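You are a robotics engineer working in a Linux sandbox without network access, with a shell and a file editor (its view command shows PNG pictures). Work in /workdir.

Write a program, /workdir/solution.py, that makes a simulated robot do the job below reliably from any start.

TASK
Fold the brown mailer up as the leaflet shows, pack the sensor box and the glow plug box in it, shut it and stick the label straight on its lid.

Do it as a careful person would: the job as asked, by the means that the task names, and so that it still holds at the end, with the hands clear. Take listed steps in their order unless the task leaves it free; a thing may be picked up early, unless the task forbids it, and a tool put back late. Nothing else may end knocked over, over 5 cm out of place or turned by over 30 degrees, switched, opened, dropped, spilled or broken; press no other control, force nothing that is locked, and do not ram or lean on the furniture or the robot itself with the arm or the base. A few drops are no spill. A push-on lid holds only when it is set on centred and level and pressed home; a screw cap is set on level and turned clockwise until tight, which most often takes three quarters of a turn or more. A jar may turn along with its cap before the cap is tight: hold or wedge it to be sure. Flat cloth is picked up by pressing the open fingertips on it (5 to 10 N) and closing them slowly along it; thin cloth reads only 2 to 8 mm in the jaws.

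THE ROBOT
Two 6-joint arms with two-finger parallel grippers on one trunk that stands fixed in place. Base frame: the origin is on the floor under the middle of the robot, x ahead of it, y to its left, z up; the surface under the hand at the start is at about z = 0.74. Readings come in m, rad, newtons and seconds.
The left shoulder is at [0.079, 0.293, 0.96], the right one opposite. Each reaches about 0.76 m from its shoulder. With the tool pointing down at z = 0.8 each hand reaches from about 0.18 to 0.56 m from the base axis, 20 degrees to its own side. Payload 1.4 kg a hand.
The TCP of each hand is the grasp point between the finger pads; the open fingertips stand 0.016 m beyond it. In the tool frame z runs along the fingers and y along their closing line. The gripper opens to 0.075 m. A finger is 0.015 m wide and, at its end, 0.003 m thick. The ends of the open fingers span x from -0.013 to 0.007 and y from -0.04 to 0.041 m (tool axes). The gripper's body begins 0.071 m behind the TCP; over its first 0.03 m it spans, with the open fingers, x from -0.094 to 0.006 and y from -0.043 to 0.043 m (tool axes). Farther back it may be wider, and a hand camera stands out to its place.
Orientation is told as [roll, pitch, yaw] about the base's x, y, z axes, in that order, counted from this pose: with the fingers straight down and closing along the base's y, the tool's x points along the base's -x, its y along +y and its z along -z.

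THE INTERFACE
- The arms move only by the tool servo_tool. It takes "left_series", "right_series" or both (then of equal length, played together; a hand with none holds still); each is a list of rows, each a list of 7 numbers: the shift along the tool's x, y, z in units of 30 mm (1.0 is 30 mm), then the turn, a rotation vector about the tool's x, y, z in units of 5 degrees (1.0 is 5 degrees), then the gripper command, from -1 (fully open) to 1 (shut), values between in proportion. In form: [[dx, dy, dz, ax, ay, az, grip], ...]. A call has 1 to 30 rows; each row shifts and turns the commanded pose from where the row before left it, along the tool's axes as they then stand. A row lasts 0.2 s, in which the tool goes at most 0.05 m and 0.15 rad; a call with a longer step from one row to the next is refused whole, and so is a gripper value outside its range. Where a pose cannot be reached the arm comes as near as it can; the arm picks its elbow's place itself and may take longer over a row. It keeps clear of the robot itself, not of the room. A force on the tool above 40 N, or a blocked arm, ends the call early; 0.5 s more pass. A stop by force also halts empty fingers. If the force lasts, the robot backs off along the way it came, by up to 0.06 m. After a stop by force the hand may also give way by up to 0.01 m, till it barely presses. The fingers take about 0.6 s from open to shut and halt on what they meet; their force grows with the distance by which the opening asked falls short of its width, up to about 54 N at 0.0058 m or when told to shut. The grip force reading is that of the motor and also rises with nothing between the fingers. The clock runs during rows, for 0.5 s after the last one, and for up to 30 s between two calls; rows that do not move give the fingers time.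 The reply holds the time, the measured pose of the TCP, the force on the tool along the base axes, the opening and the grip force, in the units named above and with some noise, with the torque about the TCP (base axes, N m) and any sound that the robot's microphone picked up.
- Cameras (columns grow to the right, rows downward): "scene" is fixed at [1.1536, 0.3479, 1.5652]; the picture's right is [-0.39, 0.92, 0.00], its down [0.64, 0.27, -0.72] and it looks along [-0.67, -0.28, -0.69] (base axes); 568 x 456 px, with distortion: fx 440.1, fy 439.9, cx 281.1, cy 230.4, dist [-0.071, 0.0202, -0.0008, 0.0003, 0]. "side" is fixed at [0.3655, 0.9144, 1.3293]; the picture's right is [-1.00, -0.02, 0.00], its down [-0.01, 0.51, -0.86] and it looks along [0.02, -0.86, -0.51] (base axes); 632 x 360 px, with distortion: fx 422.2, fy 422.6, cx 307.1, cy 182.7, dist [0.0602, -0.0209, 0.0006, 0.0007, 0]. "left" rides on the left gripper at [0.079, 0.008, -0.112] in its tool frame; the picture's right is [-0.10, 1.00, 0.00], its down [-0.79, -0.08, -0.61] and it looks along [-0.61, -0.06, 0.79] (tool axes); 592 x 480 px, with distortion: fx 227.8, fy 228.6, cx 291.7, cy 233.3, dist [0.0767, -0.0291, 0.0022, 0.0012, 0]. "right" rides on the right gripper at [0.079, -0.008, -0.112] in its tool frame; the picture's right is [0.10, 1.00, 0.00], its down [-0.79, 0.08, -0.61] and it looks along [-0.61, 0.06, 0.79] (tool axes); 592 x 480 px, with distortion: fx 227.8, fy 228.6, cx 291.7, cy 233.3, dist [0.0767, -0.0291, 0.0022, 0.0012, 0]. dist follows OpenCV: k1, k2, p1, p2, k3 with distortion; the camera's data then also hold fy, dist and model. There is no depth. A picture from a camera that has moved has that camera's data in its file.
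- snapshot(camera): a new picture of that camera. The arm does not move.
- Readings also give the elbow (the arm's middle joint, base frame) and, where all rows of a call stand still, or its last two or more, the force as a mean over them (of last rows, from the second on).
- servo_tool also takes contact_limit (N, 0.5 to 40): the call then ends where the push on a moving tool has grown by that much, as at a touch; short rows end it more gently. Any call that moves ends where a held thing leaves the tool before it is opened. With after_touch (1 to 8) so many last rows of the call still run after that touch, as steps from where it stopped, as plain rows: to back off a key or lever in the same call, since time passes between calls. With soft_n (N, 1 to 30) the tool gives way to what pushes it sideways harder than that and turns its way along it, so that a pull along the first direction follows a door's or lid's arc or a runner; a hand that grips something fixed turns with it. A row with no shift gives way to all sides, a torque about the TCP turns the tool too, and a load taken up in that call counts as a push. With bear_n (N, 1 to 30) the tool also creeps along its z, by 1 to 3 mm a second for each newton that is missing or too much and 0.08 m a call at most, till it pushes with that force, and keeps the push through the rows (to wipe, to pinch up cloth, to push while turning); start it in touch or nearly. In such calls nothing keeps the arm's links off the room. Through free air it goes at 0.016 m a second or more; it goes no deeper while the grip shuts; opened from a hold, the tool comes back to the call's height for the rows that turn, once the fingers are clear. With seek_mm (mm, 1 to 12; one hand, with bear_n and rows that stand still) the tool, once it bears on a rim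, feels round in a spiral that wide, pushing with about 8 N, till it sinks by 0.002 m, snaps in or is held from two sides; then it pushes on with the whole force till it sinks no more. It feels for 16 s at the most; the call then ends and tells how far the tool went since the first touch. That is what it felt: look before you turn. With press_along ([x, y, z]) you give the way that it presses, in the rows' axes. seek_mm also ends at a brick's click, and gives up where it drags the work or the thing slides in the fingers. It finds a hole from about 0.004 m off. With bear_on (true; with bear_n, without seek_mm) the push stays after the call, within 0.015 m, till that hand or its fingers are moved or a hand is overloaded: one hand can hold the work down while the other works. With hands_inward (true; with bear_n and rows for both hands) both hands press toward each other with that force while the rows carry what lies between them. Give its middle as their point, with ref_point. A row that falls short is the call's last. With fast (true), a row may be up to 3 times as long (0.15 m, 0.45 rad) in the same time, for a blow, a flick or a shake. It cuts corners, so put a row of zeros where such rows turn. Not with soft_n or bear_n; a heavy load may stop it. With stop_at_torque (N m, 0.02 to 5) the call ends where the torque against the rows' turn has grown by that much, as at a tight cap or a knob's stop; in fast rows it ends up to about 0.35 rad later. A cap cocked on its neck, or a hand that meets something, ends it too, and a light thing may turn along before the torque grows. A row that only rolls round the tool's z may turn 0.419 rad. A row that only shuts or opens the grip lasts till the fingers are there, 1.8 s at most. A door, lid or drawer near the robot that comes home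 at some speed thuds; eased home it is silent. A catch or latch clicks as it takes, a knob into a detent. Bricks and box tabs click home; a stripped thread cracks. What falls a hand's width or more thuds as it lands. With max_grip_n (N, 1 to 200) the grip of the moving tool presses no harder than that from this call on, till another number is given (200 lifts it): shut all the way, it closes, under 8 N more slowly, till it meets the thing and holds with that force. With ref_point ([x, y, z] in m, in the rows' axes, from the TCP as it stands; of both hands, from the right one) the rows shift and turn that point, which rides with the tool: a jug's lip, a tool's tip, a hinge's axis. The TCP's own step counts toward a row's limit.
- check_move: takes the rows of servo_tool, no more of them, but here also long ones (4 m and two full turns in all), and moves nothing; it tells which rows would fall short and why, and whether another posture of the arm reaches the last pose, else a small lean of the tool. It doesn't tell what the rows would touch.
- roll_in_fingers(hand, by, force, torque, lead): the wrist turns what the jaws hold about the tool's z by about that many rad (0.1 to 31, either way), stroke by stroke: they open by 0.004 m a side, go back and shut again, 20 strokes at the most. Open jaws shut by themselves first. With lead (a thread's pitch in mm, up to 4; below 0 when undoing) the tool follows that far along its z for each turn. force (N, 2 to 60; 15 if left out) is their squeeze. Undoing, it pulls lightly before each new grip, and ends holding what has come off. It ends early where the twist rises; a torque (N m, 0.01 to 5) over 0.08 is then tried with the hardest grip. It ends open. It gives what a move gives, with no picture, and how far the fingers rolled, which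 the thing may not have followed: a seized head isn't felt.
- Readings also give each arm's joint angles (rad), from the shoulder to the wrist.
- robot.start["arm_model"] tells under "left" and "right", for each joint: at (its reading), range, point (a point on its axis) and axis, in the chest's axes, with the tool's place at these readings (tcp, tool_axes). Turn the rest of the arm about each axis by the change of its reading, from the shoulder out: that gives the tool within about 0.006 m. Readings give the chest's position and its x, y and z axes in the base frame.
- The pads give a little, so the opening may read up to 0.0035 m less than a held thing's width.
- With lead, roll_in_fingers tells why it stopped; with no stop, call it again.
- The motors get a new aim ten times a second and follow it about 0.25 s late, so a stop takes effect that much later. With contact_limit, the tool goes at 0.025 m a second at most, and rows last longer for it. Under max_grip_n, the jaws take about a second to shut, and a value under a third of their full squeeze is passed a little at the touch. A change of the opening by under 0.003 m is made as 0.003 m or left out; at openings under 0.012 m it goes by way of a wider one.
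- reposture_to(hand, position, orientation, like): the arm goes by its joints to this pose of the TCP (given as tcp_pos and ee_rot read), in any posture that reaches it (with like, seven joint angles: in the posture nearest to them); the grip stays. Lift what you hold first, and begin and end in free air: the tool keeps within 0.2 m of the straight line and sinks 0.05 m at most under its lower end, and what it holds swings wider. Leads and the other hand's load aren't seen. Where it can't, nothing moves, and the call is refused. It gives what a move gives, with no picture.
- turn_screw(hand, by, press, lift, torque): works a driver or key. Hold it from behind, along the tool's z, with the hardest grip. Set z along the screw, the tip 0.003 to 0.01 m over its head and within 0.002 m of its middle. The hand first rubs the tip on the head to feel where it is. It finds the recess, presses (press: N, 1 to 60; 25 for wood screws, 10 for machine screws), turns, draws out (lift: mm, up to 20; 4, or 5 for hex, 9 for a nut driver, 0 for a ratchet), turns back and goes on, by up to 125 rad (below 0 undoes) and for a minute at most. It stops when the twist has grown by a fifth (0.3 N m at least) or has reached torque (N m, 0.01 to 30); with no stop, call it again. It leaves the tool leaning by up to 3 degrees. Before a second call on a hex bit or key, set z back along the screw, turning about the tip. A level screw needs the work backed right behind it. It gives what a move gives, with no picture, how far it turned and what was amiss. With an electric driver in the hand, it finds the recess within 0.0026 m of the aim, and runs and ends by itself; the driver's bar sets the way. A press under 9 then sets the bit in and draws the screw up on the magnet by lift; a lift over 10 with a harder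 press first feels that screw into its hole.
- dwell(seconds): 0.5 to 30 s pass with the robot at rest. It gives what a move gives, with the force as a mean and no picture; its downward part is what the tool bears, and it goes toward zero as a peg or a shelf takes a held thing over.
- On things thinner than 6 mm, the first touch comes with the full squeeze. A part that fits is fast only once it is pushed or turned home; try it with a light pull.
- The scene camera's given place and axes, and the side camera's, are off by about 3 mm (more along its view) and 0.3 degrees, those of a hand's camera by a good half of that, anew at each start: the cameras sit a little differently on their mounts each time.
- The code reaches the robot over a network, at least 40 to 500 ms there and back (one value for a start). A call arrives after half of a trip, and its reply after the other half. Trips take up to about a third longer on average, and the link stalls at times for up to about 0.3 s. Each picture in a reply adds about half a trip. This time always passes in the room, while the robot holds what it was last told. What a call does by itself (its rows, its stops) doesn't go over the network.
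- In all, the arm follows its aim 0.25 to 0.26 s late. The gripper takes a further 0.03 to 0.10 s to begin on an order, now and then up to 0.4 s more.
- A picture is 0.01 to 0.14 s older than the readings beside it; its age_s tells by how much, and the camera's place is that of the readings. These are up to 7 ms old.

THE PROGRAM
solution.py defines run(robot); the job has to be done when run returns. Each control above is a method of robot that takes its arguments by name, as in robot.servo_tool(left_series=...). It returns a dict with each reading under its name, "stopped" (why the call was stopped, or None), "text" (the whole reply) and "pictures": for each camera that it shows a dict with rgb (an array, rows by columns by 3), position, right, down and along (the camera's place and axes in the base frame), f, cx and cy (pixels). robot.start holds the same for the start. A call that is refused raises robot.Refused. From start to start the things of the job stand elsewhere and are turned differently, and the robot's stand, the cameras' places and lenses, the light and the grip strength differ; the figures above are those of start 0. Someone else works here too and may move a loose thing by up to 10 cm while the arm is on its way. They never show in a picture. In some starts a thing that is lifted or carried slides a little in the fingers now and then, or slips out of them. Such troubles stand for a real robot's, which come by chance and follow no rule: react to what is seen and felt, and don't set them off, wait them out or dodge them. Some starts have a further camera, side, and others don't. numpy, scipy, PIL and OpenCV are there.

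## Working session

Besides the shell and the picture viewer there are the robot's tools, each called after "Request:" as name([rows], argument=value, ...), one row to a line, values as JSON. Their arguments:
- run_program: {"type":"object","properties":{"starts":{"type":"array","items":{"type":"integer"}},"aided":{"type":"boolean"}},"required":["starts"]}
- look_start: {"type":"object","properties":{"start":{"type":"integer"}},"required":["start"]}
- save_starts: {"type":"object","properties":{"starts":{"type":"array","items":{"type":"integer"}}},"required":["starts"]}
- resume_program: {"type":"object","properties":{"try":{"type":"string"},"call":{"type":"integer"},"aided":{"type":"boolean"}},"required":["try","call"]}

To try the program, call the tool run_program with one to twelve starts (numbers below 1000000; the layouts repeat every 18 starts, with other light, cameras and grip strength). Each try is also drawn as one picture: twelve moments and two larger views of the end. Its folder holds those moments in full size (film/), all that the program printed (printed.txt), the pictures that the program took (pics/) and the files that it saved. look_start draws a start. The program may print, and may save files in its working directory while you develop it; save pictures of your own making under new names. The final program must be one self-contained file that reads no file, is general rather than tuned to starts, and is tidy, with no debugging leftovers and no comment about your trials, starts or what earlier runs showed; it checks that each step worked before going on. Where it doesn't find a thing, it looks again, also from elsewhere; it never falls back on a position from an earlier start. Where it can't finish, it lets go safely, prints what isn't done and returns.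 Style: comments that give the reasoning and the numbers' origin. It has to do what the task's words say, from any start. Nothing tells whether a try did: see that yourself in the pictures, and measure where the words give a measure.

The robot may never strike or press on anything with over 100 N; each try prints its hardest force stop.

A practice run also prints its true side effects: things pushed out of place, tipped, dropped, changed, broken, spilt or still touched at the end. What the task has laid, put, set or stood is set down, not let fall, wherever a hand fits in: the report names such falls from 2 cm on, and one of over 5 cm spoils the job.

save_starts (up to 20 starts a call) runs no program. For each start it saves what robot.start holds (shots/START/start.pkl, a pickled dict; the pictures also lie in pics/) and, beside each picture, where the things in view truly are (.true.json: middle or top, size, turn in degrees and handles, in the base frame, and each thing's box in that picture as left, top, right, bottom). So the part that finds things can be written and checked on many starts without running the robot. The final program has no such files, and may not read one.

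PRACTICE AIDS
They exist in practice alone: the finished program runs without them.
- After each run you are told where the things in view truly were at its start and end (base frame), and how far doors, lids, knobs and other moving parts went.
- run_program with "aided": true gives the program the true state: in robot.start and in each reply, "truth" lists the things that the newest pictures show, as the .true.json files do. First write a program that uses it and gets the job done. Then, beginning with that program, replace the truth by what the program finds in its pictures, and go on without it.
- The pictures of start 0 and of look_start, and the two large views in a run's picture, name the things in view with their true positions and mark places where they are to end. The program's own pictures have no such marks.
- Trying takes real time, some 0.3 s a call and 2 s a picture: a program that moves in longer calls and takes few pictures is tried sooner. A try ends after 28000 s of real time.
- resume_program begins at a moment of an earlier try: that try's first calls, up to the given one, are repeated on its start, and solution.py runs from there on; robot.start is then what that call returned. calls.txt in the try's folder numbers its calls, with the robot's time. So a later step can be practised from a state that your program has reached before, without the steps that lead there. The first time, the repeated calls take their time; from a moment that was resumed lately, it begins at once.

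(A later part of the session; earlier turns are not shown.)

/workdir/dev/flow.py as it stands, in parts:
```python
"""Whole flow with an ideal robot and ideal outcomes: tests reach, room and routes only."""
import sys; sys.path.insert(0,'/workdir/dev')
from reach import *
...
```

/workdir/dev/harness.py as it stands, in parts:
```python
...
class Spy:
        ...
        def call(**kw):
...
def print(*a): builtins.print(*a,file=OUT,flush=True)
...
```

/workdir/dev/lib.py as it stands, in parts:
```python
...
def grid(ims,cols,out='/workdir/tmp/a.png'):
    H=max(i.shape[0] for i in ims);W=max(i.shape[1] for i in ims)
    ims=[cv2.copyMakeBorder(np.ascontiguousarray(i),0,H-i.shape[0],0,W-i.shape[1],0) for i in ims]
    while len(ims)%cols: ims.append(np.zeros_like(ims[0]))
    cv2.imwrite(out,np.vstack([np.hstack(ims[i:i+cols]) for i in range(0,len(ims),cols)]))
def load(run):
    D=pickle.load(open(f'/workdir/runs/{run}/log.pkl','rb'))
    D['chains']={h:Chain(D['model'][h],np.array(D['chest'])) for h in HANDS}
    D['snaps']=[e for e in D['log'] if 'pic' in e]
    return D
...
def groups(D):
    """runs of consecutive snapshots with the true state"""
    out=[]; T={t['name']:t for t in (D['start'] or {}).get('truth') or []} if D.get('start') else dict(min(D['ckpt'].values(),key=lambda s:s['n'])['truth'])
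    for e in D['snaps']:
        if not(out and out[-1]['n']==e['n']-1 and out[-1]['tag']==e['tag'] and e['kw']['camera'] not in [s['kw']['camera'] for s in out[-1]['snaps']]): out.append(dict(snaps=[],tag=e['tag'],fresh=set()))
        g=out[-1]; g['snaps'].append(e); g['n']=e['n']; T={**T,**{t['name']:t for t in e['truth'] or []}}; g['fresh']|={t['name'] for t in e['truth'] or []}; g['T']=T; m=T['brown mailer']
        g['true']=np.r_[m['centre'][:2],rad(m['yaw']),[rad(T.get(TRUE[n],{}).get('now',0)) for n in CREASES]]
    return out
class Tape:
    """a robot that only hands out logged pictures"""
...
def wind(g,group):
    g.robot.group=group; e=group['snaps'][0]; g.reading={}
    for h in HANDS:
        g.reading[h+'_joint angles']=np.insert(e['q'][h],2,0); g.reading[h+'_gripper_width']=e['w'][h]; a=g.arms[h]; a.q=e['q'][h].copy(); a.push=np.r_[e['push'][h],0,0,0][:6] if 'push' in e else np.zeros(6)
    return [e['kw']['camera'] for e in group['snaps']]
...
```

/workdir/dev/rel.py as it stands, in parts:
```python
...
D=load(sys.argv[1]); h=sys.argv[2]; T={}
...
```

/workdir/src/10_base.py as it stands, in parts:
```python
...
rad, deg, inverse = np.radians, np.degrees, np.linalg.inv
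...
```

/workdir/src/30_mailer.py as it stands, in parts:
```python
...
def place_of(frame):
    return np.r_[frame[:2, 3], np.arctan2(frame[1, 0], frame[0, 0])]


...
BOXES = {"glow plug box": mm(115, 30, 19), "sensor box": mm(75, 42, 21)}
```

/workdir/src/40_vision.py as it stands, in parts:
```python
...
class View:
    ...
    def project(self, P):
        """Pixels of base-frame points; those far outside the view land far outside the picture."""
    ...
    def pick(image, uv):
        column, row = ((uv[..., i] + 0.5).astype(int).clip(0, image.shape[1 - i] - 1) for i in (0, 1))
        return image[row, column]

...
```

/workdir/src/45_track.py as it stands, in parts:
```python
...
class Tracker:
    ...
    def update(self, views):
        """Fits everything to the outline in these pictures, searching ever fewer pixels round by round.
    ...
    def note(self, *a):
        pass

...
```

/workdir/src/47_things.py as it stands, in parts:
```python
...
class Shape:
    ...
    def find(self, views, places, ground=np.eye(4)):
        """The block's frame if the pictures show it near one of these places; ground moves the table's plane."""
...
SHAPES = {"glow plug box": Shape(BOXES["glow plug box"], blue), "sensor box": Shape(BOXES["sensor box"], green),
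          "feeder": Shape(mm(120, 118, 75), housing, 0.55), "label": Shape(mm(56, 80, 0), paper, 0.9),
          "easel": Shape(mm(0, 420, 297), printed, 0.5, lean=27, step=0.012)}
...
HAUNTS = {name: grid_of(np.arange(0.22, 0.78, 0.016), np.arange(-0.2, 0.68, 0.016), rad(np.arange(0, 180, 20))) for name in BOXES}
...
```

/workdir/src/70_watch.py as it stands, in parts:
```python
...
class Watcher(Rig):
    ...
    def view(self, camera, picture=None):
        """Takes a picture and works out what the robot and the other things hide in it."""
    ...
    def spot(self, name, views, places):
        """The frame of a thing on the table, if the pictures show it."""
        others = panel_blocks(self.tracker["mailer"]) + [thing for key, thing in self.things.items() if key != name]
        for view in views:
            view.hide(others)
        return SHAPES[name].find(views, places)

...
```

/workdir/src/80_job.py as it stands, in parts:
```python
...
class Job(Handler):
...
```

Request:
run_program(starts=[101,102,103,105,106,107,110,116], aided=true)

```text
start 101: the program ran to its end; ended at 1551 s after 1084 calls; force stops 0; side effects: none; picture: runs/069_start101/film.png
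truly, at the start (base frame, m): brown mailer middle [0.445, 0.05, 0.741], turned 165.0 degrees; sensor box middle [0.4, 0.471, 0.75], turned 146.0 degrees; brown mailer inside top [0.444, 0.046, 0.743], turned 165.0 degrees; glow plug box middle [0.451, 0.336, 0.749], turned -86.0 degrees; label middle [0.32, -0.333, 0.815], turned -101.0 degrees; brown mailer right lid wing middle [0.298, -0.091, 0.741], turned to 0.0 degrees (shut 90.0, open 0.0); brown mailer right back ear middle [0.313, -0.005, 0.741], turned to 0.0 degrees (shut 90.0, open 0.0); brown mailer right outer wall middle [0.322, 0.082, 0.741], turned to -0.0 degrees (shut 90.0, open 0.0); brown mailer right wall top middle [0.287, 0.091, 0.741], turned to 0.0 degrees (shut 90.0, open 0.0); brown mailer lid middle [0.401, -0.118, 0.741], turned to -0.0 degrees (shut 90.0, open 0.0); brown mailer right inner wall middle [0.252, 0.1, 0.741], turned to 0.0 degrees (shut 90.0, open 0.0); brown mailer back wall middle [0.423, -0.035, 0.741], turned to -0.0 degrees (shut 90.0, open 0.0); brown mailer tuck flap middle [0.38, -0.198, 0.741], turned to -0.0 degrees (shut 90.0, open 0.0); brown mailer right front ear middle [0.357, 0.162, 0.741], turned to -0.0 degrees (shut 90.0, open 0.0); brown mailer left lid wing middle [0.504, -0.145, 0.741], turned to 0.0 degrees (shut 90.0, open 0.0); brown mailer left back ear middle [0.533, -0.063, 0.741], turned to 0.0 degrees (shut 90.0, open 0.0)
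truly, at the end (base frame, m): label middle [0.384, -0.012, 0.808], turned -78.0 degrees; label feeder middle [0.363, -0.341, 0.777], turned -101.0 degrees; brown mailer left wall top middle [0.363, 0.095, 0.809], turned to 82.1 degrees (shut 90.0, open 0.0); brown mailer left outer wall middle [0.362, 0.099, 0.775], turned to 89.6 degrees (shut 90.0, open 0.0); brown mailer right wall top middle [0.395, -0.082, 0.809], turned to 82.3 degrees (shut 90.0, open 0.0); brown mailer left inner wall middle [0.364, 0.092, 0.776], turned to 97.3 degrees (shut 90.0, open 0.0); brown mailer left lid wing middle [0.366, 0.084, 0.782], turned to 98.0 degrees (shut 90.0, open 0.0); brown mailer right outer wall middle [0.395, -0.086, 0.775], turned to 89.6 degrees (shut 90.0, open 0.0); brown mailer right inner wall middle [0.394, -0.079, 0.776], turned to 97.0 degrees (shut 90.0, open 0.0); brown mailer right lid wing middle [0.394, -0.071, 0.782], turned to 97.1 degrees (shut 90.0, open 0.0); brown mailer lid middle [0.379, 0.007, 0.806], turned to 91.4 degrees (shut 90.0, open 0.0); brown mailer front wall middle [0.325, -0.003, 0.775], turned to 89.3 degrees (shut 90.0, open 0.0); brown mailer tuck flap middle [0.328, -0.003, 0.774], turned to 88.2 degrees (shut 90.0, open 0.0); brown mailer back wall middle [0.431, 0.016, 0.775], turned to 91.1 degrees (shut 90.0, open 0.0)
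truly, parts that move: brown mailer right lid wing turns from 90 (shut) to 0 (open) degrees: 0 at the start, -6.6 to 163.4 on the way, 97.1 at the end; brown mailer right back ear turns from 90 (shut) to 0 (open) degrees: 0 at the start, -20.3 to 139.7 on the way, 89.5 at the end; brown mailer right outer wall turns from 90 (shut) to 0 (open) degrees: -0 at the start, -0 to 90.4 on the way, 89.6 at the end; brown mailer right wall top turns from 90 (shut) to 0 (open) degrees: 0 at the start, -0.5 to 99.3 on the way, 82.3 at the end; brown mailer lid turns from 90 (shut) to 0 (open) degrees: -0 at the start, -17.7 to 91.5 on the way, 91.4 at the end; brown mailer right inner wall turns from 90 (shut) to 0 (open) degrees: 0 at the start, 0 to 100.7 on the way, 97 at the end; brown mailer back wall turns from 90 (shut) to 0 (open) degrees: -0 at the start, -0 to 143.8 on the way, 91.1 at the end; brown mailer tuck flap turns from 90 (shut) to 0 (open) degrees: -0 at the start, -0.2 to 115 on the way, 88.2 at the end
label on lid [19.6  0.6  0.7]
finished 1084 1551.3

start 102: the program ran to its end; ended at 1311 s after 911 calls; force stops 0; side effects: none; picture: runs/069_start102/film.png
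truly, at the start (base frame, m): brown mailer middle [0.444, 0.036, 0.741], turned 103.0 degrees; sensor box middle [0.49, 0.314, 0.75], turned -175.0 degrees; brown mailer inside top [0.44, 0.035, 0.743], turned 103.0 degrees; glow plug box middle [0.577, 0.424, 0.749], turned -36.0 degrees; label middle [0.518, -0.312, 0.815], turned -56.0 degrees; brown mailer left lid wing middle [0.3, -0.107, 0.741], turned to 0.0 degrees (shut 90.0, open 0.0); brown mailer lid middle [0.275, -0.004, 0.741], turned to -0.0 degrees (shut 90.0, open 0.0); brown mailer tuck flap middle [0.195, -0.022, 0.741], turned to -0.0 degrees (shut 90.0, open 0.0); brown mailer back wall middle [0.359, 0.016, 0.741], turned to -0.0 degrees (shut 90.0, open 0.0); brown mailer left back ear middle [0.387, -0.094, 0.741], turned to 0.0 degrees (shut 90.0, open 0.0); brown mailer right lid wing middle [0.251, 0.1, 0.741], turned to 0.0 degrees (shut 90.0, open 0.0); brown mailer right back ear middle [0.334, 0.127, 0.741], turned to 0.0 degrees (shut 90.0, open 0.0); brown mailer left outer wall middle [0.473, -0.087, 0.741], turned to -0.0 degrees (shut 90.0, open 0.0); brown mailer left wall top middle [0.482, -0.123, 0.741], turned to 0.0 degrees (shut 90.0, open 0.0); brown mailer left inner wall middle [0.49, -0.158, 0.741], turned to 0.0 degrees (shut 90.0, open 0.0); brown mailer right outer wall middle [0.415, 0.16, 0.741], turned to -0.0 degrees (shut 90.0, open 0.0)
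truly, at the end (base frame, m): brown mailer middle [0.426, 0.03, 0.741], turned -45.0 degrees; label middle [0.444, 0.022, 0.808], turned -45.0 degrees; brown mailer left wall top middle [0.362, 0.093, 0.809], turned to 78.2 degrees (shut 90.0, open 0.0); brown mailer left outer wall middle [0.36, 0.096, 0.775], turned to 89.7 degrees (shut 90.0, open 0.0); brown mailer left inner wall middle [0.365, 0.091, 0.777], turned to 101.0 degrees (shut 90.0, open 0.0); brown mailer left lid wing middle [0.371, 0.087, 0.782], turned to 96.9 degrees (shut 90.0, open 0.0); label feeder middle [0.553, -0.288, 0.777], turned -56.0 degrees; brown mailer lid middle [0.427, 0.03, 0.806], turned to 91.4 degrees (shut 90.0, open 0.0); brown mailer back wall middle [0.464, 0.068, 0.775], turned to 91.1 degrees (shut 90.0, open 0.0); brown mailer right front ear middle [0.469, -0.055, 0.774], turned to 89.5 degrees (shut 90.0, open 0.0); brown mailer front wall middle [0.388, -0.009, 0.775], turned to 89.3 degrees (shut 90.0, open 0.0); brown mailer right wall top middle [0.49, -0.034, 0.809], turned to 83.9 degrees (shut 90.0, open 0.0); brown mailer tuck flap middle [0.39, -0.007, 0.774], turned to 88.2 degrees (shut 90.0, open 0.0); brown mailer right outer wall middle [0.493, -0.036, 0.775], turned to 89.6 degrees (shut 90.0, open 0.0); brown mailer right inner wall middle [0.488, -0.031, 0.776], turned to 95.5 degrees (shut 90.0, open 0.0); brown mailer right lid wing middle [0.484, -0.025, 0.782], turned to 96.3 degrees (shut 90.0, open 0.0)
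truly, parts that move: brown mailer left lid wing turns from 90 (shut) to 0 (open) degrees: 0 at the start, 0 to 163.3 on the way, 96.9 at the end; brown mailer lid turns from 90 (shut) to 0 (open) degrees: -0 at the start, -18.3 to 91.5 on the way, 91.4 at the end; brown mailer tuck flap turns from 90 (shut) to 0 (open) degrees: -0 at the start, -0 to 115.1 on the way, 88.2 at the end; brown mailer back wall turns from 90 (shut) to 0 (open) degrees: -0 at the start, -0.1 to 142.3 on the way, 91.1 at the end; brown mailer left back ear turns from 90 (shut) to 0 (open) degrees: 0 at the start, -16.4 to 141 on the way, 89.5 at the end; brown mailer right lid wing turns from 90 (shut) to 0 (open) degrees: 0 at the start, -4.6 to 162.3 on the way, 96.3 at the end; brown mailer right back ear turns from 90 (shut) to 0 (open) degrees: 0 at the start, -5.5 to 142.8 on the way, 89.5 at the end; brown mailer left outer wall turns from 90 (shut) to 0 (open) degrees: -0 at the start, -0.2 to 90.4 on the way, 89.7 at the end
label on lid [19.  6.  0.]
finished 911 1311.0

start 103: the program ran to its end; ended at 2071 s after 1371 calls; force stops 2, the hardest at 40 N; side effects: none; picture: runs/069_start103/film.png
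truly, at the start (base frame, m): brown mailer middle [0.412, -0.023, 0.741], turned -115.0 degrees; sensor box middle [0.599, 0.341, 0.75], turned 41.0 degrees; brown mailer inside top [0.415, -0.025, 0.743], turned -115.0 degrees; glow plug box middle [0.389, 0.29, 0.749], turned -3.0 degrees; label middle [0.505, -0.372, 0.815], turned -68.0 degrees; brown mailer left front ear middle [0.383, 0.116, 0.741], turned to -0.0 degrees (shut 90.0, open 0.0); brown mailer left inner wall middle [0.498, 0.157, 0.741], turned to 0.0 degrees (shut 90.0, open 0.0); brown mailer right front ear middle [0.285, -0.089, 0.741], turned to -0.0 degrees (shut 90.0, open 0.0); brown mailer left wall top middle [0.482, 0.125, 0.741], turned to 0.0 degrees (shut 90.0, open 0.0); brown mailer left outer wall middle [0.466, 0.091, 0.741], turned to -0.0 degrees (shut 90.0, open 0.0); brown mailer right outer wall middle [0.357, -0.138, 0.741], turned to -0.0 degrees (shut 90.0, open 0.0); brown mailer front wall middle [0.333, 0.014, 0.741], turned to 0.0 degrees (shut 90.0, open 0.0); brown mailer right wall top middle [0.341, -0.171, 0.741], turned to 0.0 degrees (shut 90.0, open 0.0); brown mailer right inner wall middle [0.326, -0.204, 0.741], turned to 0.0 degrees (shut 90.0, open 0.0); brown mailer left back ear middle [0.538, 0.043, 0.741], turned to 0.0 degrees (shut 90.0, open 0.0); brown mailer right back ear middle [0.441, -0.163, 0.741], turned to 0.0 degrees (shut 90.0, open 0.0)
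truly, at the end (base frame, m): brown mailer middle [0.359, 0.055, 0.741], turned -34.0 degrees; sensor box middle [0.365, 0.08, 0.753], turned -34.0 degrees; brown mailer inside top [0.361, 0.058, 0.743], turned -34.0 degrees; glow plug box middle [0.336, 0.036, 0.752], turned -34.0 degrees; label middle [0.372, 0.045, 0.808], turned -33.0 degrees; brown mailer left wall top middle [0.284, 0.105, 0.809], turned to 82.4 degrees (shut 90.0, open 0.0); brown mailer left back ear middle [0.3, 0.129, 0.773], turned to 89.5 degrees (shut 90.0, open 0.0); brown mailer left outer wall middle [0.281, 0.107, 0.775], turned to 89.6 degrees (shut 90.0, open 0.0); brown mailer left lid wing middle [0.294, 0.1, 0.782], turned to 97.5 degrees (shut 90.0, open 0.0); brown mailer left inner wall middle [0.287, 0.103, 0.776], turned to 96.9 degrees (shut 90.0, open 0.0); brown mailer back wall middle [0.388, 0.099, 0.775], turned to 91.1 degrees (shut 90.0, open 0.0); label feeder middle [0.545, -0.356, 0.777], turned -68.0 degrees; brown mailer left front ear middle [0.267, 0.079, 0.774], turned to 89.5 degrees (shut 90.0, open 0.0); brown mailer lid middle [0.359, 0.055, 0.806], turned to 91.5 degrees (shut 90.0, open 0.0); brown mailer tuck flap middle [0.33, 0.012, 0.774], turned to 88.1 degrees (shut 90.0, open 0.0); brown mailer front wall middle [0.329, 0.01, 0.775], turned to 89.3 degrees (shut 90.0, open 0.0)
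truly, parts that move: brown mailer left front ear turns from 90 (shut) to 0 (open) degrees: -0 at the start, -36 to 143.5 on the way, 89.5 at the end; brown mailer left inner wall turns from 90 (shut) to 0 (open) degrees: 0 at the start, 0 to 98.9 on the way, 96.9 at the end; brown mailer right front ear turns from 90 (shut) to 0 (open) degrees: -0 at the start, -36 to 147.7 on the way, 89.5 at the end; brown mailer left wall top turns from 90 (shut) to 0 (open) degrees: 0 at the start, -0.3 to 96 on the way, 82.4 at the end; brown mailer left outer wall turns from 90 (shut) to 0 (open) degrees: -0 at the start, -0.1 to 90.4 on the way, 89.6 at the end; brown mailer right outer wall turns from 90 (shut) to 0 (open) degrees: -0 at the start, -0.2 to 90.4 on the way, 89.6 at the end; brown mailer front wall turns from 90 (shut) to 0 (open) degrees: 0 at the start, -1 to 148.9 on the way, 89.3 at the end; brown mailer right wall top turns from 90 (shut) to 0 (open) degrees: 0 at the start, -0.3 to 99.5 on the way, 82.6 at the end
NO SIDE
label on lid [17.6 -2.6  0.7]
finished 1371 2070.7

start 105: the program ran to its end; ended at 1364 s after 929 calls; force stops 1, the hardest at 40 N; side effects: none; picture: runs/069_start105/film.png
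truly, at the start (base frame, m): brown mailer middle [0.37, 0.092, 0.741], turned -111.0 degrees; sensor box middle [0.577, 0.22, 0.75], turned -171.0 degrees; brown mailer inside top [0.374, 0.091, 0.743], turned -111.0 degrees; glow plug box middle [0.314, 0.385, 0.749], turned -64.0 degrees; label middle [0.415, -0.325, 0.815], turned -85.0 degrees; brown mailer left front ear middle [0.33, 0.229, 0.741], turned to -0.0 degrees (shut 90.0, open 0.0); brown mailer right inner wall middle [0.298, -0.094, 0.741], turned to 0.0 degrees (shut 90.0, open 0.0); brown mailer right wall top middle [0.311, -0.061, 0.741], turned to 0.0 degrees (shut 90.0, open 0.0); brown mailer right outer wall middle [0.324, -0.026, 0.741], turned to -0.0 degrees (shut 90.0, open 0.0); brown mailer left outer wall middle [0.415, 0.211, 0.741], turned to -0.0 degrees (shut 90.0, open 0.0); brown mailer right back ear middle [0.41, -0.045, 0.741], turned to 0.0 degrees (shut 90.0, open 0.0); brown mailer front wall middle [0.288, 0.124, 0.741], turned to 0.0 degrees (shut 90.0, open 0.0); brown mailer left wall top middle [0.428, 0.245, 0.741], turned to 0.0 degrees (shut 90.0, open 0.0); brown mailer left inner wall middle [0.441, 0.279, 0.741], turned to 0.0 degrees (shut 90.0, open 0.0); brown mailer right front ear middle [0.249, 0.017, 0.741], turned to -0.0 degrees (shut 90.0, open 0.0); brown mailer left back ear middle [0.491, 0.168, 0.741], turned to 0.0 degrees (shut 90.0, open 0.0)
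truly, at the end (base frame, m): brown mailer middle [0.406, 0.033, 0.741], turned -72.0 degrees; label middle [0.419, 0.015, 0.808], turned -72.0 degrees; label feeder middle [0.458, -0.322, 0.777], turned -85.0 degrees; brown mailer left wall top middle [0.378, 0.119, 0.809], turned to 84.6 degrees (shut 90.0, open 0.0); brown mailer left outer wall middle [0.377, 0.122, 0.775], turned to 89.6 degrees (shut 90.0, open 0.0); brown mailer left inner wall middle [0.379, 0.115, 0.776], turned to 94.8 degrees (shut 90.0, open 0.0); brown mailer left lid wing middle [0.383, 0.109, 0.782], turned to 96.5 degrees (shut 90.0, open 0.0); brown mailer right wall top middle [0.434, -0.053, 0.809], turned to 84.9 degrees (shut 90.0, open 0.0); brown mailer right front ear middle [0.405, -0.062, 0.774], turned to 89.5 degrees (shut 90.0, open 0.0); brown mailer lid middle [0.406, 0.033, 0.806], turned to 91.5 degrees (shut 90.0, open 0.0); brown mailer right outer wall middle [0.435, -0.056, 0.775], turned to 89.6 degrees (shut 90.0, open 0.0); brown mailer right inner wall middle [0.433, -0.049, 0.776], turned to 94.4 degrees (shut 90.0, open 0.0); brown mailer right lid wing middle [0.432, -0.041, 0.782], turned to 97.8 degrees (shut 90.0, open 0.0); brown mailer front wall middle [0.354, 0.016, 0.775], turned to 89.3 degrees (shut 90.0, open 0.0); brown mailer tuck flap middle [0.357, 0.017, 0.774], turned to 88.2 degrees (shut 90.0, open 0.0); brown mailer back wall middle [0.457, 0.05, 0.775], turned to 91.1 degrees (shut 90.0, open 0.0)
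truly, parts that move: brown mailer left front ear turns from 90 (shut) to 0 (open) degrees: -0 at the start, -27.7 to 147.3 on the way, 89.5 at the end; brown mailer right inner wall turns from 90 (shut) to 0 (open) degrees: 0 at the start, 0 to 97.5 on the way, 94.4 at the end; brown mailer right wall top turns from 90 (shut) to 0 (open) degrees: 0 at the start, -0.3 to 99.3 on the way, 84.9 at the end; brown mailer right outer wall turns from 90 (shut) to 0 (open) degrees: -0 at the start, -0.2 to 90.4 on the way, 89.6 at the end; brown mailer left outer wall turns from 90 (shut) to 0 (open) degrees: -0 at the start, -0.2 to 90.4 on the way, 89.6 at the end; brown mailer right back ear turns from 90 (shut) to 0 (open) degrees: 0 at the start, -12.8 to 141.4 on the way, 89.5 at the end; brown mailer front wall turns from 90 (shut) to 0 (open) degrees: 0 at the start, 0 to 146.4 on the way, 89.3 at the end; brown mailer left wall top turns from 90 (shut) to 0 (open) degrees: 0 at the start, -0.3 to 97.7 on the way, 84.6 at the end
label on lid [21.   6.  -0.9]
finished 929 1364.3

start 106: the program ran to its end; ended at 934 s after 581 calls; force stops 0; side effects: po glow was dropped, not set down; glow plug box was let fall 5 cm into its place; picture: runs/069_start106/film.png
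truly, at the start (base frame, m): brown mailer middle [0.392, -0.004, 0.741], turned -55.0 degrees; sensor box middle [0.559, 0.31, 0.75], turned 61.0 degrees; brown mailer inside top [0.395, -0.001, 0.743], turned -55.0 degrees; glow plug box middle [0.42, 0.286, 0.749], turned -31.0 degrees; label middle [0.317, -0.408, 0.815], turned -119.0 degrees; brown mailer front wall middle [0.32, -0.053, 0.741], turned to 0.0 degrees (shut 90.0, open 0.0); brown mailer right front ear middle [0.386, -0.146, 0.741], turned to -0.0 degrees (shut 90.0, open 0.0); brown mailer left back ear middle [0.397, 0.139, 0.741], turned to 0.0 degrees (shut 90.0, open 0.0); brown mailer left lid wing middle [0.473, 0.183, 0.741], turned to 0.0 degrees (shut 90.0, open 0.0); brown mailer left inner wall middle [0.278, 0.161, 0.741], turned to 0.0 degrees (shut 90.0, open 0.0); brown mailer left wall top middle [0.298, 0.131, 0.741], turned to 0.0 degrees (shut 90.0, open 0.0); brown mailer left front ear middle [0.256, 0.041, 0.741], turned to -0.0 degrees (shut 90.0, open 0.0); brown mailer right outer wall middle [0.464, -0.108, 0.741], turned to -0.0 degrees (shut 90.0, open 0.0); brown mailer left outer wall middle [0.319, 0.101, 0.741], turned to -0.0 degrees (shut 90.0, open 0.0); brown mailer right wall top middle [0.485, -0.138, 0.741], turned to 0.0 degrees (shut 90.0, open 0.0); brown mailer back wall middle [0.464, 0.046, 0.741], turned to -0.0 degrees (shut 90.0, open 0.0)
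truly, at the end (base frame, m): brown mailer middle [0.389, 0.099, 0.741], turned -45.0 degrees; sensor box middle [0.385, 0.492, 0.75], turned 60.0 degrees; brown mailer inside top [0.392, 0.102, 0.743], turned -45.0 degrees; glow plug box middle [0.292, 0.511, 0.749], turned 86.0 degrees; label middle [0.317, -0.408, 0.815], turned -119.0 degrees; brown mailer left lid wing middle [0.355, 0.215, 0.861], turned to 0.2 degrees (shut 90.0, open 0.0); label feeder middle [0.355, -0.429, 0.777], turned -119.0 degrees; brown mailer left wall top middle [0.326, 0.163, 0.809], turned to 84.4 degrees (shut 90.0, open 0.0); brown mailer tuck flap middle [0.427, 0.136, 0.942], turned to 16.0 degrees (shut 90.0, open 0.0); brown mailer left back ear middle [0.347, 0.184, 0.774], turned to 89.5 degrees (shut 90.0, open 0.0); brown mailer left outer wall middle [0.323, 0.165, 0.775], turned to 89.6 degrees (shut 90.0, open 0.0); brown mailer lid middle [0.43, 0.139, 0.861], turned to -2.0 degrees (shut 90.0, open 0.0); brown mailer left inner wall middle [0.328, 0.16, 0.776], turned to 95.0 degrees (shut 90.0, open 0.0); brown mailer left front ear middle [0.304, 0.142, 0.774], turned to 89.5 degrees (shut 90.0, open 0.0); brown mailer back wall middle [0.428, 0.137, 0.775], turned to 89.3 degrees (shut 90.0, open 0.0); brown mailer front wall middle [0.351, 0.061, 0.775], turned to 89.8 degrees (shut 90.0, open 0.0)
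truly, parts that move: brown mailer front wall turns from 90 (shut) to 0 (open) degrees: 0 at the start, 0 to 148.7 on the way, 89.8 at the end; brown mailer right front ear turns from 90 (shut) to 0 (open) degrees: -0 at the start, -35.2 to 146.9 on the way, 89.5 at the end; brown mailer left back ear turns from 90 (shut) to 0 (open) degrees: 0 at the start, -25.9 to 142.7 on the way, 89.5 at the end; brown mailer left lid wing turns from 90 (shut) to 0 (open) degrees: 0 at the start, 0 to 0.2 on the way, 0.2 at the end; brown mailer left inner wall turns from 90 (shut) to 0 (open) degrees: 0 at the start, 0 to 101.4 on the way, 95 at the end; brown mailer left wall top turns from 90 (shut) to 0 (open) degrees: 0 at the start, -0.3 to 97.6 on the way, 84.4 at the end; brown mailer left front ear turns from 90 (shut) to 0 (open) degrees: -0 at the start, -35.2 to 146.4 on the way, 89.5 at the end; brown mailer right outer wall turns from 90 (shut) to 0 (open) degrees: -0 at the start, -0 to 90.4 on the way, 89.6 at the end
NO SIDE
FAILED the glow plug box is nowhere to be seen ['packing the glow plug box']
finished 581 933.7

start 107: the program ran to its end; ended at 1024 s after 763 calls; force stops 0; side effects: none; picture: runs/069_start107/film.png
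truly, at the start (base frame, m): brown mailer middle [0.257, -0.044, 0.741], turned -90.0 degrees; sensor box middle [0.282, 0.327, 0.75], turned -10.0 degrees; brown mailer inside top [0.261, -0.044, 0.743], turned -90.0 degrees; glow plug box middle [0.489, 0.203, 0.749], turned 177.0 degrees; label middle [0.315, -0.41, 0.815], turned -89.0 degrees; brown mailer left wall top middle [0.256, 0.12, 0.741], turned to 0.0 degrees (shut 90.0, open 0.0); brown mailer right outer wall middle [0.257, -0.171, 0.741], turned to -0.0 degrees (shut 90.0, open 0.0); brown mailer left inner wall middle [0.256, 0.156, 0.741], turned to 0.0 degrees (shut 90.0, open 0.0); brown mailer right back ear middle [0.343, -0.157, 0.741], turned to 0.0 degrees (shut 90.0, open 0.0); brown mailer left outer wall middle [0.256, 0.083, 0.741], turned to -0.0 degrees (shut 90.0, open 0.0); brown mailer left back ear middle [0.342, 0.07, 0.741], turned to 0.0 degrees (shut 90.0, open 0.0); brown mailer right wall top middle [0.257, -0.208, 0.741], turned to 0.0 degrees (shut 90.0, open 0.0); brown mailer right inner wall middle [0.257, -0.244, 0.741], turned to 0.0 degrees (shut 90.0, open 0.0); brown mailer right front ear middle [0.171, -0.158, 0.741], turned to -0.0 degrees (shut 90.0, open 0.0); brown mailer back wall middle [0.344, -0.043, 0.741], turned to -0.0 degrees (shut 90.0, open 0.0); brown mailer left lid wing middle [0.43, 0.064, 0.741], turned to 0.0 degrees (shut 90.0, open 0.0)
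truly, at the end (base frame, m): brown mailer middle [0.399, 0.07, 0.741], turned -50.0 degrees; sensor box middle [0.319, 0.506, 0.769], turned 90.0 degrees; brown mailer inside top [0.402, 0.073, 0.743], turned -50.0 degrees; glow plug box middle [0.316, 0.518, 0.749], turned -90.0 degrees; label middle [0.315, -0.41, 0.815], turned -89.0 degrees; brown mailer left lid wing middle [0.375, 0.189, 0.861], turned to 0.1 degrees (shut 90.0, open 0.0); label feeder middle [0.358, -0.409, 0.777], turned -89.0 degrees; brown mailer left wall top middle [0.342, 0.14, 0.809], turned to 80.4 degrees (shut 90.0, open 0.0); brown mailer tuck flap middle [0.44, 0.104, 0.942], turned to 15.7 degrees (shut 90.0, open 0.0); brown mailer left outer wall middle [0.34, 0.142, 0.775], turned to 89.7 degrees (shut 90.0, open 0.0); brown mailer left inner wall middle [0.344, 0.137, 0.777], turned to 98.9 degrees (shut 90.0, open 0.0); brown mailer lid middle [0.443, 0.107, 0.861], turned to -2.1 degrees (shut 90.0, open 0.0); brown mailer back wall middle [0.441, 0.105, 0.775], turned to 89.3 degrees (shut 90.0, open 0.0); brown mailer front wall middle [0.357, 0.035, 0.775], turned to 89.3 degrees (shut 90.0, open 0.0); brown mailer right front ear middle [0.433, -0.019, 0.774], turned to 89.5 degrees (shut 90.0, open 0.0); brown mailer right wall top middle [0.457, 0.001, 0.809], turned to 86.5 degrees (shut 90.0, open 0.0)
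truly, parts that move: brown mailer left wall top turns from 90 (shut) to 0 (open) degrees: 0 at the start, -0.3 to 89.2 on the way, 80.4 at the end; brown mailer right outer wall turns from 90 (shut) to 0 (open) degrees: -0 at the start, -0 to 90.4 on the way, 89.6 at the end; brown mailer left inner wall turns from 90 (shut) to 0 (open) degrees: 0 at the start, 0 to 99.9 on the way, 98.9 at the end; brown mailer right back ear turns from 90 (shut) to 0 (open) degrees: 0 at the start, -9.6 to 140.6 on the way, 89.5 at the end; brown mailer left outer wall turns from 90 (shut) to 0 (open) degrees: -0 at the start, -0.1 to 90.4 on the way, 89.7 at the end; brown mailer left back ear turns from 90 (shut) to 0 (open) degrees: 0 at the start, -21.8 to 139.9 on the way, 89.5 at the end; brown mailer right wall top turns from 90 (shut) to 0 (open) degrees: 0 at the start, -0.3 to 98.4 on the way, 86.5 at the end; brown mailer right inner wall turns from 90 (shut) to 0 (open) degrees: 0 at the start, 0 to 100.2 on the way, 92.9 at the end
FAILED packing the glow plug box did not succeed ['packing the glow plug box']
finished 763 1024.4

start 110: the program ran to its end; ended at 1264 s after 902 calls; force stops 0; side effects: none; picture: runs/069_start110/film.png
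truly, at the start (base frame, m): brown mailer middle [0.432, -0.097, 0.741], turned -69.0 degrees; sensor box middle [0.385, 0.259, 0.75], turned -134.0 degrees; brown mailer inside top [0.436, -0.096, 0.743], turned -69.0 degrees; glow plug box middle [0.503, 0.13, 0.749], turned -135.0 degrees; label middle [0.332, -0.433, 0.815], turned -103.0 degrees; brown mailer left inner wall middle [0.362, 0.09, 0.741], turned to 0.0 degrees (shut 90.0, open 0.0); brown mailer right front ear middle [0.392, -0.234, 0.741], turned to -0.0 degrees (shut 90.0, open 0.0); brown mailer left wall top middle [0.375, 0.056, 0.741], turned to 0.0 degrees (shut 90.0, open 0.0); brown mailer front wall middle [0.351, -0.128, 0.741], turned to 0.0 degrees (shut 90.0, open 0.0); brown mailer left outer wall middle [0.388, 0.022, 0.741], turned to -0.0 degrees (shut 90.0, open 0.0); brown mailer left front ear middle [0.312, -0.021, 0.741], turned to -0.0 degrees (shut 90.0, open 0.0); brown mailer right outer wall middle [0.477, -0.216, 0.741], turned to -0.0 degrees (shut 90.0, open 0.0); brown mailer left back ear middle [0.473, 0.04, 0.741], turned to 0.0 degrees (shut 90.0, open 0.0); brown mailer right wall top middle [0.49, -0.251, 0.741], turned to 0.0 degrees (shut 90.0, open 0.0); brown mailer right inner wall middle [0.503, -0.285, 0.741], turned to 0.0 degrees (shut 90.0, open 0.0); label feeder middle [0.374, -0.443, 0.777], turned -103.0 degrees
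truly, at the end (base frame, m): brown mailer middle [0.369, 0.008, 0.741], turned -59.0 degrees; label middle [0.384, -0.01, 0.808], turned -59.0 degrees; label feeder middle [0.374, -0.443, 0.777], turned -103.0 degrees; brown mailer left wall top middle [0.323, 0.085, 0.809], turned to 77.6 degrees (shut 90.0, open 0.0); brown mailer left outer wall middle [0.321, 0.088, 0.775], turned to 89.7 degrees (shut 90.0, open 0.0); brown mailer left inner wall middle [0.325, 0.082, 0.777], turned to 101.6 degrees (shut 90.0, open 0.0); brown mailer left lid wing middle [0.33, 0.077, 0.782], turned to 94.9 degrees (shut 90.0, open 0.0); brown mailer right front ear middle [0.39, -0.085, 0.774], turned to 89.5 degrees (shut 90.0, open 0.0); brown mailer right wall top middle [0.416, -0.07, 0.809], turned to 84.1 degrees (shut 90.0, open 0.0); brown mailer right outer wall middle [0.418, -0.072, 0.775], turned to 89.6 degrees (shut 90.0, open 0.0); brown mailer right inner wall middle [0.414, -0.066, 0.776], turned to 95.3 degrees (shut 90.0, open 0.0); brown mailer right lid wing middle [0.412, -0.06, 0.782], turned to 95.1 degrees (shut 90.0, open 0.0); brown mailer lid middle [0.37, 0.008, 0.806], turned to 91.4 degrees (shut 90.0, open 0.0); brown mailer back wall middle [0.415, 0.035, 0.775], turned to 91.1 degrees (shut 90.0, open 0.0); brown mailer front wall middle [0.323, -0.02, 0.775], turned to 89.3 degrees (shut 90.0, open 0.0); brown mailer tuck flap middle [0.325, -0.019, 0.774], turned to 88.2 degrees (shut 90.0, open 0.0)
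truly, parts that move: brown mailer left inner wall turns from 90 (shut) to 0 (open) degrees: 0 at the start, -0.1 to 111.3 on the way, 101.6 at the end; brown mailer right front ear turns from 90 (shut) to 0 (open) degrees: -0 at the start, -32.7 to 145.7 on the way, 89.5 at the end; brown mailer left wall top turns from 90 (shut) to 0 (open) degrees: 0 at the start, -0.3 to 88.6 on the way, 77.6 at the end; brown mailer front wall turns from 90 (shut) to 0 (open) degrees: 0 at the start, 0 to 148.2 on the way, 89.3 at the end; brown mailer left outer wall turns from 90 (shut) to 0 (open) degrees: -0 at the start, -0.1 to 90.4 on the way, 89.7 at the end; brown mailer left front ear turns from 90 (shut) to 0 (open) degrees: -0 at the start, -32.7 to 143.9 on the way, 89.5 at the end; brown mailer right outer wall turns from 90 (shut) to 0 (open) degrees: -0 at the start, -0.1 to 90.4 on the way, 89.6 at the end; brown mailer left back ear turns from 90 (shut) to 0 (open) degrees: 0 at the start, -18.5 to 141.9 on the way, 89.5 at the end
label on lid [23.6  1.4 -2.1]
finished 902 1263.7

start 116: the program ran to its end; ended at 1375 s after 963 calls; force stops 0; side effects: none; picture: runs/069_start116/film.png
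truly, at the start (base frame, m): brown mailer middle [0.26, -0.081, 0.741], turned -105.0 degrees; sensor box middle [0.403, 0.232, 0.75], turned -88.0 degrees; brown mailer inside top [0.264, -0.082, 0.743], turned -105.0 degrees; glow plug box middle [0.364, 0.383, 0.749], turned -37.0 degrees; label middle [0.24, -0.45, 0.815], turned -70.0 degrees; brown mailer back wall middle [0.345, -0.103, 0.741], turned to -0.0 degrees (shut 90.0, open 0.0); brown mailer right back ear middle [0.315, -0.213, 0.741], turned to 0.0 degrees (shut 90.0, open 0.0); brown mailer right outer wall middle [0.228, -0.204, 0.741], turned to -0.0 degrees (shut 90.0, open 0.0); brown mailer lid middle [0.428, -0.124, 0.741], turned to -0.0 degrees (shut 90.0, open 0.0); brown mailer right lid wing middle [0.401, -0.228, 0.741], turned to 0.0 degrees (shut 90.0, open 0.0); brown mailer front wall middle [0.176, -0.059, 0.741], turned to 0.0 degrees (shut 90.0, open 0.0); brown mailer left back ear middle [0.372, 0.008, 0.741], turned to 0.0 degrees (shut 90.0, open 0.0); brown mailer right wall top middle [0.219, -0.24, 0.741], turned to 0.0 degrees (shut 90.0, open 0.0); brown mailer left wall top middle [0.301, 0.078, 0.741], turned to 0.0 degrees (shut 90.0, open 0.0); brown mailer left outer wall middle [0.292, 0.042, 0.741], turned to -0.0 degrees (shut 90.0, open 0.0); brown mailer left inner wall middle [0.31, 0.113, 0.741], turned to 0.0 degrees (shut 90.0, open 0.0)
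truly, at the end (base frame, m): brown mailer middle [0.427, 0.034, 0.741], turned -43.0 degrees; sensor box middle [0.434, 0.058, 0.753], turned -43.0 degrees; brown mailer inside top [0.43, 0.037, 0.743], turned -43.0 degrees; glow plug box middle [0.401, 0.02, 0.752], turned -44.0 degrees; label middle [0.443, 0.016, 0.808], turned -43.0 degrees; label feeder middle [0.28, -0.435, 0.777], turned -70.0 degrees; brown mailer left wall top middle [0.361, 0.095, 0.809], turned to 82.6 degrees (shut 90.0, open 0.0); brown mailer left back ear middle [0.381, 0.116, 0.773], turned to 89.5 degrees (shut 90.0, open 0.0); brown mailer left outer wall middle [0.358, 0.097, 0.775], turned to 89.6 degrees (shut 90.0, open 0.0); brown mailer left inner wall middle [0.364, 0.092, 0.776], turned to 96.8 degrees (shut 90.0, open 0.0); brown mailer left lid wing middle [0.37, 0.089, 0.782], turned to 95.4 degrees (shut 90.0, open 0.0); brown mailer left front ear middle [0.34, 0.072, 0.774], turned to 89.5 degrees (shut 90.0, open 0.0); brown mailer back wall middle [0.463, 0.073, 0.775], turned to 91.1 degrees (shut 90.0, open 0.0); brown mailer lid middle [0.427, 0.034, 0.806], turned to 91.5 degrees (shut 90.0, open 0.0); brown mailer right front ear middle [0.473, -0.05, 0.774], turned to 89.5 degrees (shut 90.0, open 0.0); brown mailer front wall middle [0.39, -0.006, 0.775], turned to 89.3 degrees (shut 90.0, open 0.0)
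truly, parts that move: brown mailer back wall turns from 90 (shut) to 0 (open) degrees: -0 at the start, -0 to 145.3 on the way, 91.1 at the end; brown mailer right back ear turns from 90 (shut) to 0 (open) degrees: 0 at the start, -11.4 to 140.5 on the way, 89.5 at the end; brown mailer right outer wall turns from 90 (shut) to 0 (open) degrees: -0 at the start, -0 to 90.4 on the way, 89.6 at the end; brown mailer lid turns from 90 (shut) to 0 (open) degrees: -0 at the start, -19.2 to 91.5 on the way, 91.5 at the end; brown mailer right lid wing turns from 90 (shut) to 0 (open) degrees: 0 at the start, -5 to 164 on the way, 97.3 at the end; brown mailer front wall turns from 90 (shut) to 0 (open) degrees: 0 at the start, 0 to 147.1 on the way, 89.3 at the end; brown mailer left back ear turns from 90 (shut) to 0 (open) degrees: 0 at the start, -24.6 to 142.4 on the way, 89.5 at the end; brown mailer right wall top turns from 90 (shut) to 0 (open) degrees: 0 at the start, -0.3 to 99.4 on the way, 83.8 at the end
NO SIDE
FAILED sticking the label on did not succeed ['sticking the label on']
finished 963 1375.4
```

```bash
cd /workdir; cat tmp/f.sh; cat > tmp/g.sh <<'E'
# only what is unusual
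cd /workdir; for r in "$@"; do sh tmp/f.sh $r 9999 | sed -E 's/ PLACE\(-?1?[0-9],-?1?[0-9],-?[01]\.[0-9]\)//g; s/ \[[0-9]+\] glance (left|right) 1 ?(front=[0-9]+ )?/ /g; s/ [LR](T=82|I=97)//g; s/ +/ /g' ; done
E
echo; grep -E "glow|sens|PEER|taken|FAILED|!!" runs/069_start106/full.txt | sed -E 's/ +/ /g' | cut -c1-150 | tail -32; echo;  grep -E "glow|sens|PEER|taken|FAILED|!!" runs/069_start107/full.txt | sed -E 's/ +/ /g' | cut -c1-150 | head -30
```

```text
# condensed log
cd /workdir/runs; for r in "$@"; do echo "#### $r"; grep -v -E "\] (stroked|peak|ear|rocked|pinched|wing|bent|tuck|pinch|shut|taken|rolled|righted|label taken|label laid) " $r/full.txt | sed -E 's/ \(the readings are.*//; s/stopped in row [0-9]+ //; s/the force on the tool passed its limit at/force/; s/ t=[0-9]+//; s/ room 1.30//; s/ +/ /g; s/ the / /g' | cut -c1-150 | awk '/^ ==/{printf "\n%s",$0; next}{printf " %s",$0}'; echo; done

[31 t=57] glow (429,287,149) err (9,1,0)
[31 t=57] sens (567,311,61) err (8,1,0)
 == moving the glow plug box out of the way
[34 t=64] glow (430,287,148) err (10,1,-1)
[38 t=73] taken 1 0 w29.3/0.0
[48 t=85] glow (315,511,91) err (7,2,1)
 == moving the sensor box out of the way
[51 t=92] sens (568,311,61) err (9,1,0)
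[59 t=104] taken -1 20 w41.2/0.0
[69 t=113] sens (393,492,59) err (8,0,-1)
 == moving the glow plug box out of the way
[248 t=442] glow (315,507,91) err (7,-2,1)
[251 t=445] glow (315,507,91) err (7,-2,1)
[259 t=458] taken -1 0 w29.5/75.0
[269 t=466] glow (318,525,90) err (7,-1,-0)
 [369] !! heard: click, click
 [499] !! heard: click, click
 == packing the glow plug box
[537 t=855] glow (318,525,90) err (7,-1,-0)
[540 t=858] glow (317,526,90) err (6,0,0)
[548 t=871] taken -1 0 w29.3/31.9
 [549] !! stopped in row 5 (left hand): the held thing left the tool; the commanded pose is now the measured one
packing the glow plug box: a box keeps slipping out of the hand
[554 t=879] PEER left [364.8 216.6 859.7] True
[559 t=890] PEER left [398. 99.3 740. ] True
[562 t=894] PEER left [383.2 240. 740. ] True
[565 t=899] PEER left [383.2 504. 740. ] True
[568 t=905] PEER left [383.2 -24. 740. ] True
[571 t=911] PEER left [573.6 240. 740. ] True
[574 t=916] PEER left [573.6 504. 740. ] True
[577 t=924] PEER left [573.6 -24. 740. ] True
FAILED the glow plug box is nowhere to be seen ['packing the glow plug box']

[32 t=50] glow (488,195,-1) err (-1,-8,2)
[32 t=50] sens (283,319,-9) err (1,-8,1)
 == moving the glow plug box out of the way
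[36 t=58] glow (490,192,-3) err (1,-11,-0)
[44 t=68] taken -1 0 w29.2/0.0
[55 t=77] glow (669,607,157) err (353,89,67)
 == moving the sensor box out of the way
[59 t=84] sens (285,317,170) err (3,-10,-0)
[67 t=94] taken -1 0 w41.6/0.0
[78 t=103] sens (320,509,89) err (1,3,-1)
 [389] !! heard: click, click
 [522] !! heard: click, click
 == packing the glow plug box
[559 t=742] PEER left [706.2 592.6 740. ] True
[564 t=753] PEER left [399.9 60.8 740. ] True
[569 t=758] PEER left [383.2 240. 740. ] True
[573 t=762] PEER left [383.2 504. 740. ] True
[577 t=768] PEER left [383.2 -24. 740. ] True
[581 t=774] PEER left [573.6 240. 740. ] True
[585 t=778] PEER left [573.6 504. 740. ] True
[589 t=786] PEER left [573.6 -24. 740. ] True
packing the glow plug box: the glow plug box is nowhere to be seen
 == packing the glow plug box
[601 t=800] PEER left [706.2 592.6 740. ] True
[606 t=812] PEER left [399.9 61.1 740. ] True
[610 t=815] PEER left [383.2 240. 740. ] True
[614 t=820] PEER left [383.2 504. 740. ] True
[618 t=826] PEER left [383.2 -24. 740. ] True
[622 t=832] PEER left [573.6 240. 740. ] True
[627 t=836] PEER left [573.6 504. 740. ] True
```

```bash
cd /workdir && sed -n '/sticking/,$p' runs/069_start116/full.txt | sed -E 's/ +/ /g' | cut -c1-200 | head -24
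```

```text
 == sticking the label on
 to [412.5 40. ] -55 room 1.30
[828 t=1182] look 0.99 (425,32,-43) 
[831 t=1190] label (236,-451,-70) err (-4,-1,0)
[838 t=1200] label taken w4.7/0.2 | (428,32,-43) LW=95 RW=97
[850 t=1223] label laid w0.0/14.2 | 
sticking the label on: the right hand cannot reach where it has to go
[854 t=1226] look 0.99 (424,34,-43) LW=90 RW=90 
 == sticking the label on
[858 t=1239] PEER right [ 235.7 -450.8 815. ] True
[861 t=1242] PEER right [ 372. -350. 740.] True
[864 t=1246] PEER right [ 372. -176. 740.] True
[867 t=1250] PEER right [ 372. -524. 740.] True
[870 t=1253] PEER right [ 526. -350. 740.] True
[873 t=1256] PEER right [ 526. -176. 740.] True
[876 t=1260] PEER right [ 526. -524. 740.] True
sticking the label on: the feeder is nowhere to be seen
[881 t=1260] look 0.98 
 == sticking the label on
[885 t=1275] PEER right [ 235.7 -450.8 815. ] True
[888 t=1279] PEER right [ 372. -350. 740.] True
[891 t=1282] PEER right [ 372. -176. 740.] True
[894 t=1286] PEER right [ 372. -524. 740.] True
[897 t=1289] PEER right [ 526. -350. 740.] True
```

```bash
cd /workdir && cat > tmp/c25.py <<'E'
import sys; sys.path.insert(0,'/workdir/dev')
from lib import *
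# run name call... : look for a box on the table in logged pictures
ims=[]
for a in sys.argv[1:]:
    run,name,n=a.split(':'); n=int(n); D=load(run); g=Job(Tape(D)); tr=g.tracker; name=next(b for b in BOXES if b.startswith(name))
    G=next(G for G in groups(D) if G['n']>=n); ck=max((s for s in D['ckpt'].values() if s['n']<n),key=lambda s:s['n']); g.__dict__.update(ck['extra'])
    e=G['snaps'][0]; tr.x,tr.cov=e['x'].copy(),e['cov'].copy(); V=[g.view(c) for c in wind(g,G)]; SHAPES[name].note=[]
    f=g.spot(name,V,HAUNTS[name]); t=G['T'][name]; print(a,[v.camera for v in V],'found',None if f is None else place_of(f)*[1e3,1e3,57.3],'true',t['centre'],t['yaw'],t.get('tilt'))
    for r in SHAPES[name].note: print('    ',r)
    SHAPES[name].note=[]; SHAPES[name].find(V,np.array([[*t['centre'][:2],rad(t['yaw'])]])); print('  at truth',SHAPES[name].note[0])
    for v in V[:1]+[v for v in V if v.camera in('side','left')]:
        im=v.rgb[:,:,::-1].copy(); m=np.isfinite(v.pick(v.screen,np.stack(np.meshgrid(np.arange(v.width),np.arange(v.height)),-1)/4)); im[m]=im[m]*0.8+[0,0,50]
        for P,c in ((t['centre'],(0,255,0)),(None if f is None else f[:3,3],(0,0,255))):
            if P is not None: cv2.circle(im,tuple(v.project(P).astype(int).tolist()),40,c,1)
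        ims.append(im)
grid(ims,3)
E
python3 tmp/c25.py 069_start107:glow:55 069_start106:glow:567
```

```text
069_start107:glow:55 ['scene', 'side', 'left', 'right'] found [667.8  607.4  157.37] true [0.316, 0.518, 0.749] -90.0 0
     [0.96 0.8  1.24 1.49 0.67 0.61 2.74]
     [0.96 0.8  1.24 1.49 0.67 0.61 2.74]
     [0.97 0.81 1.24 1.49 0.67 0.61 2.75]
  at truth [ 0.58  1.05  1.05  1.    0.32  0.51 -1.55]
069_start106:glow:567 ['scene', 'left'] found None true [0.292, 0.511, 0.749] 86.0 0
     [ 0.    0.42  9.    0.61  0.23 -0.1   2.68]
     [ 0.    0.39  9.    0.79  0.24 -0.12  0.19]
     [0.   0.64 9.   0.28 0.48 0.01 0.7 ]
  at truth [0.   0.83 0.83 0.91 0.3  0.51 1.52]
```

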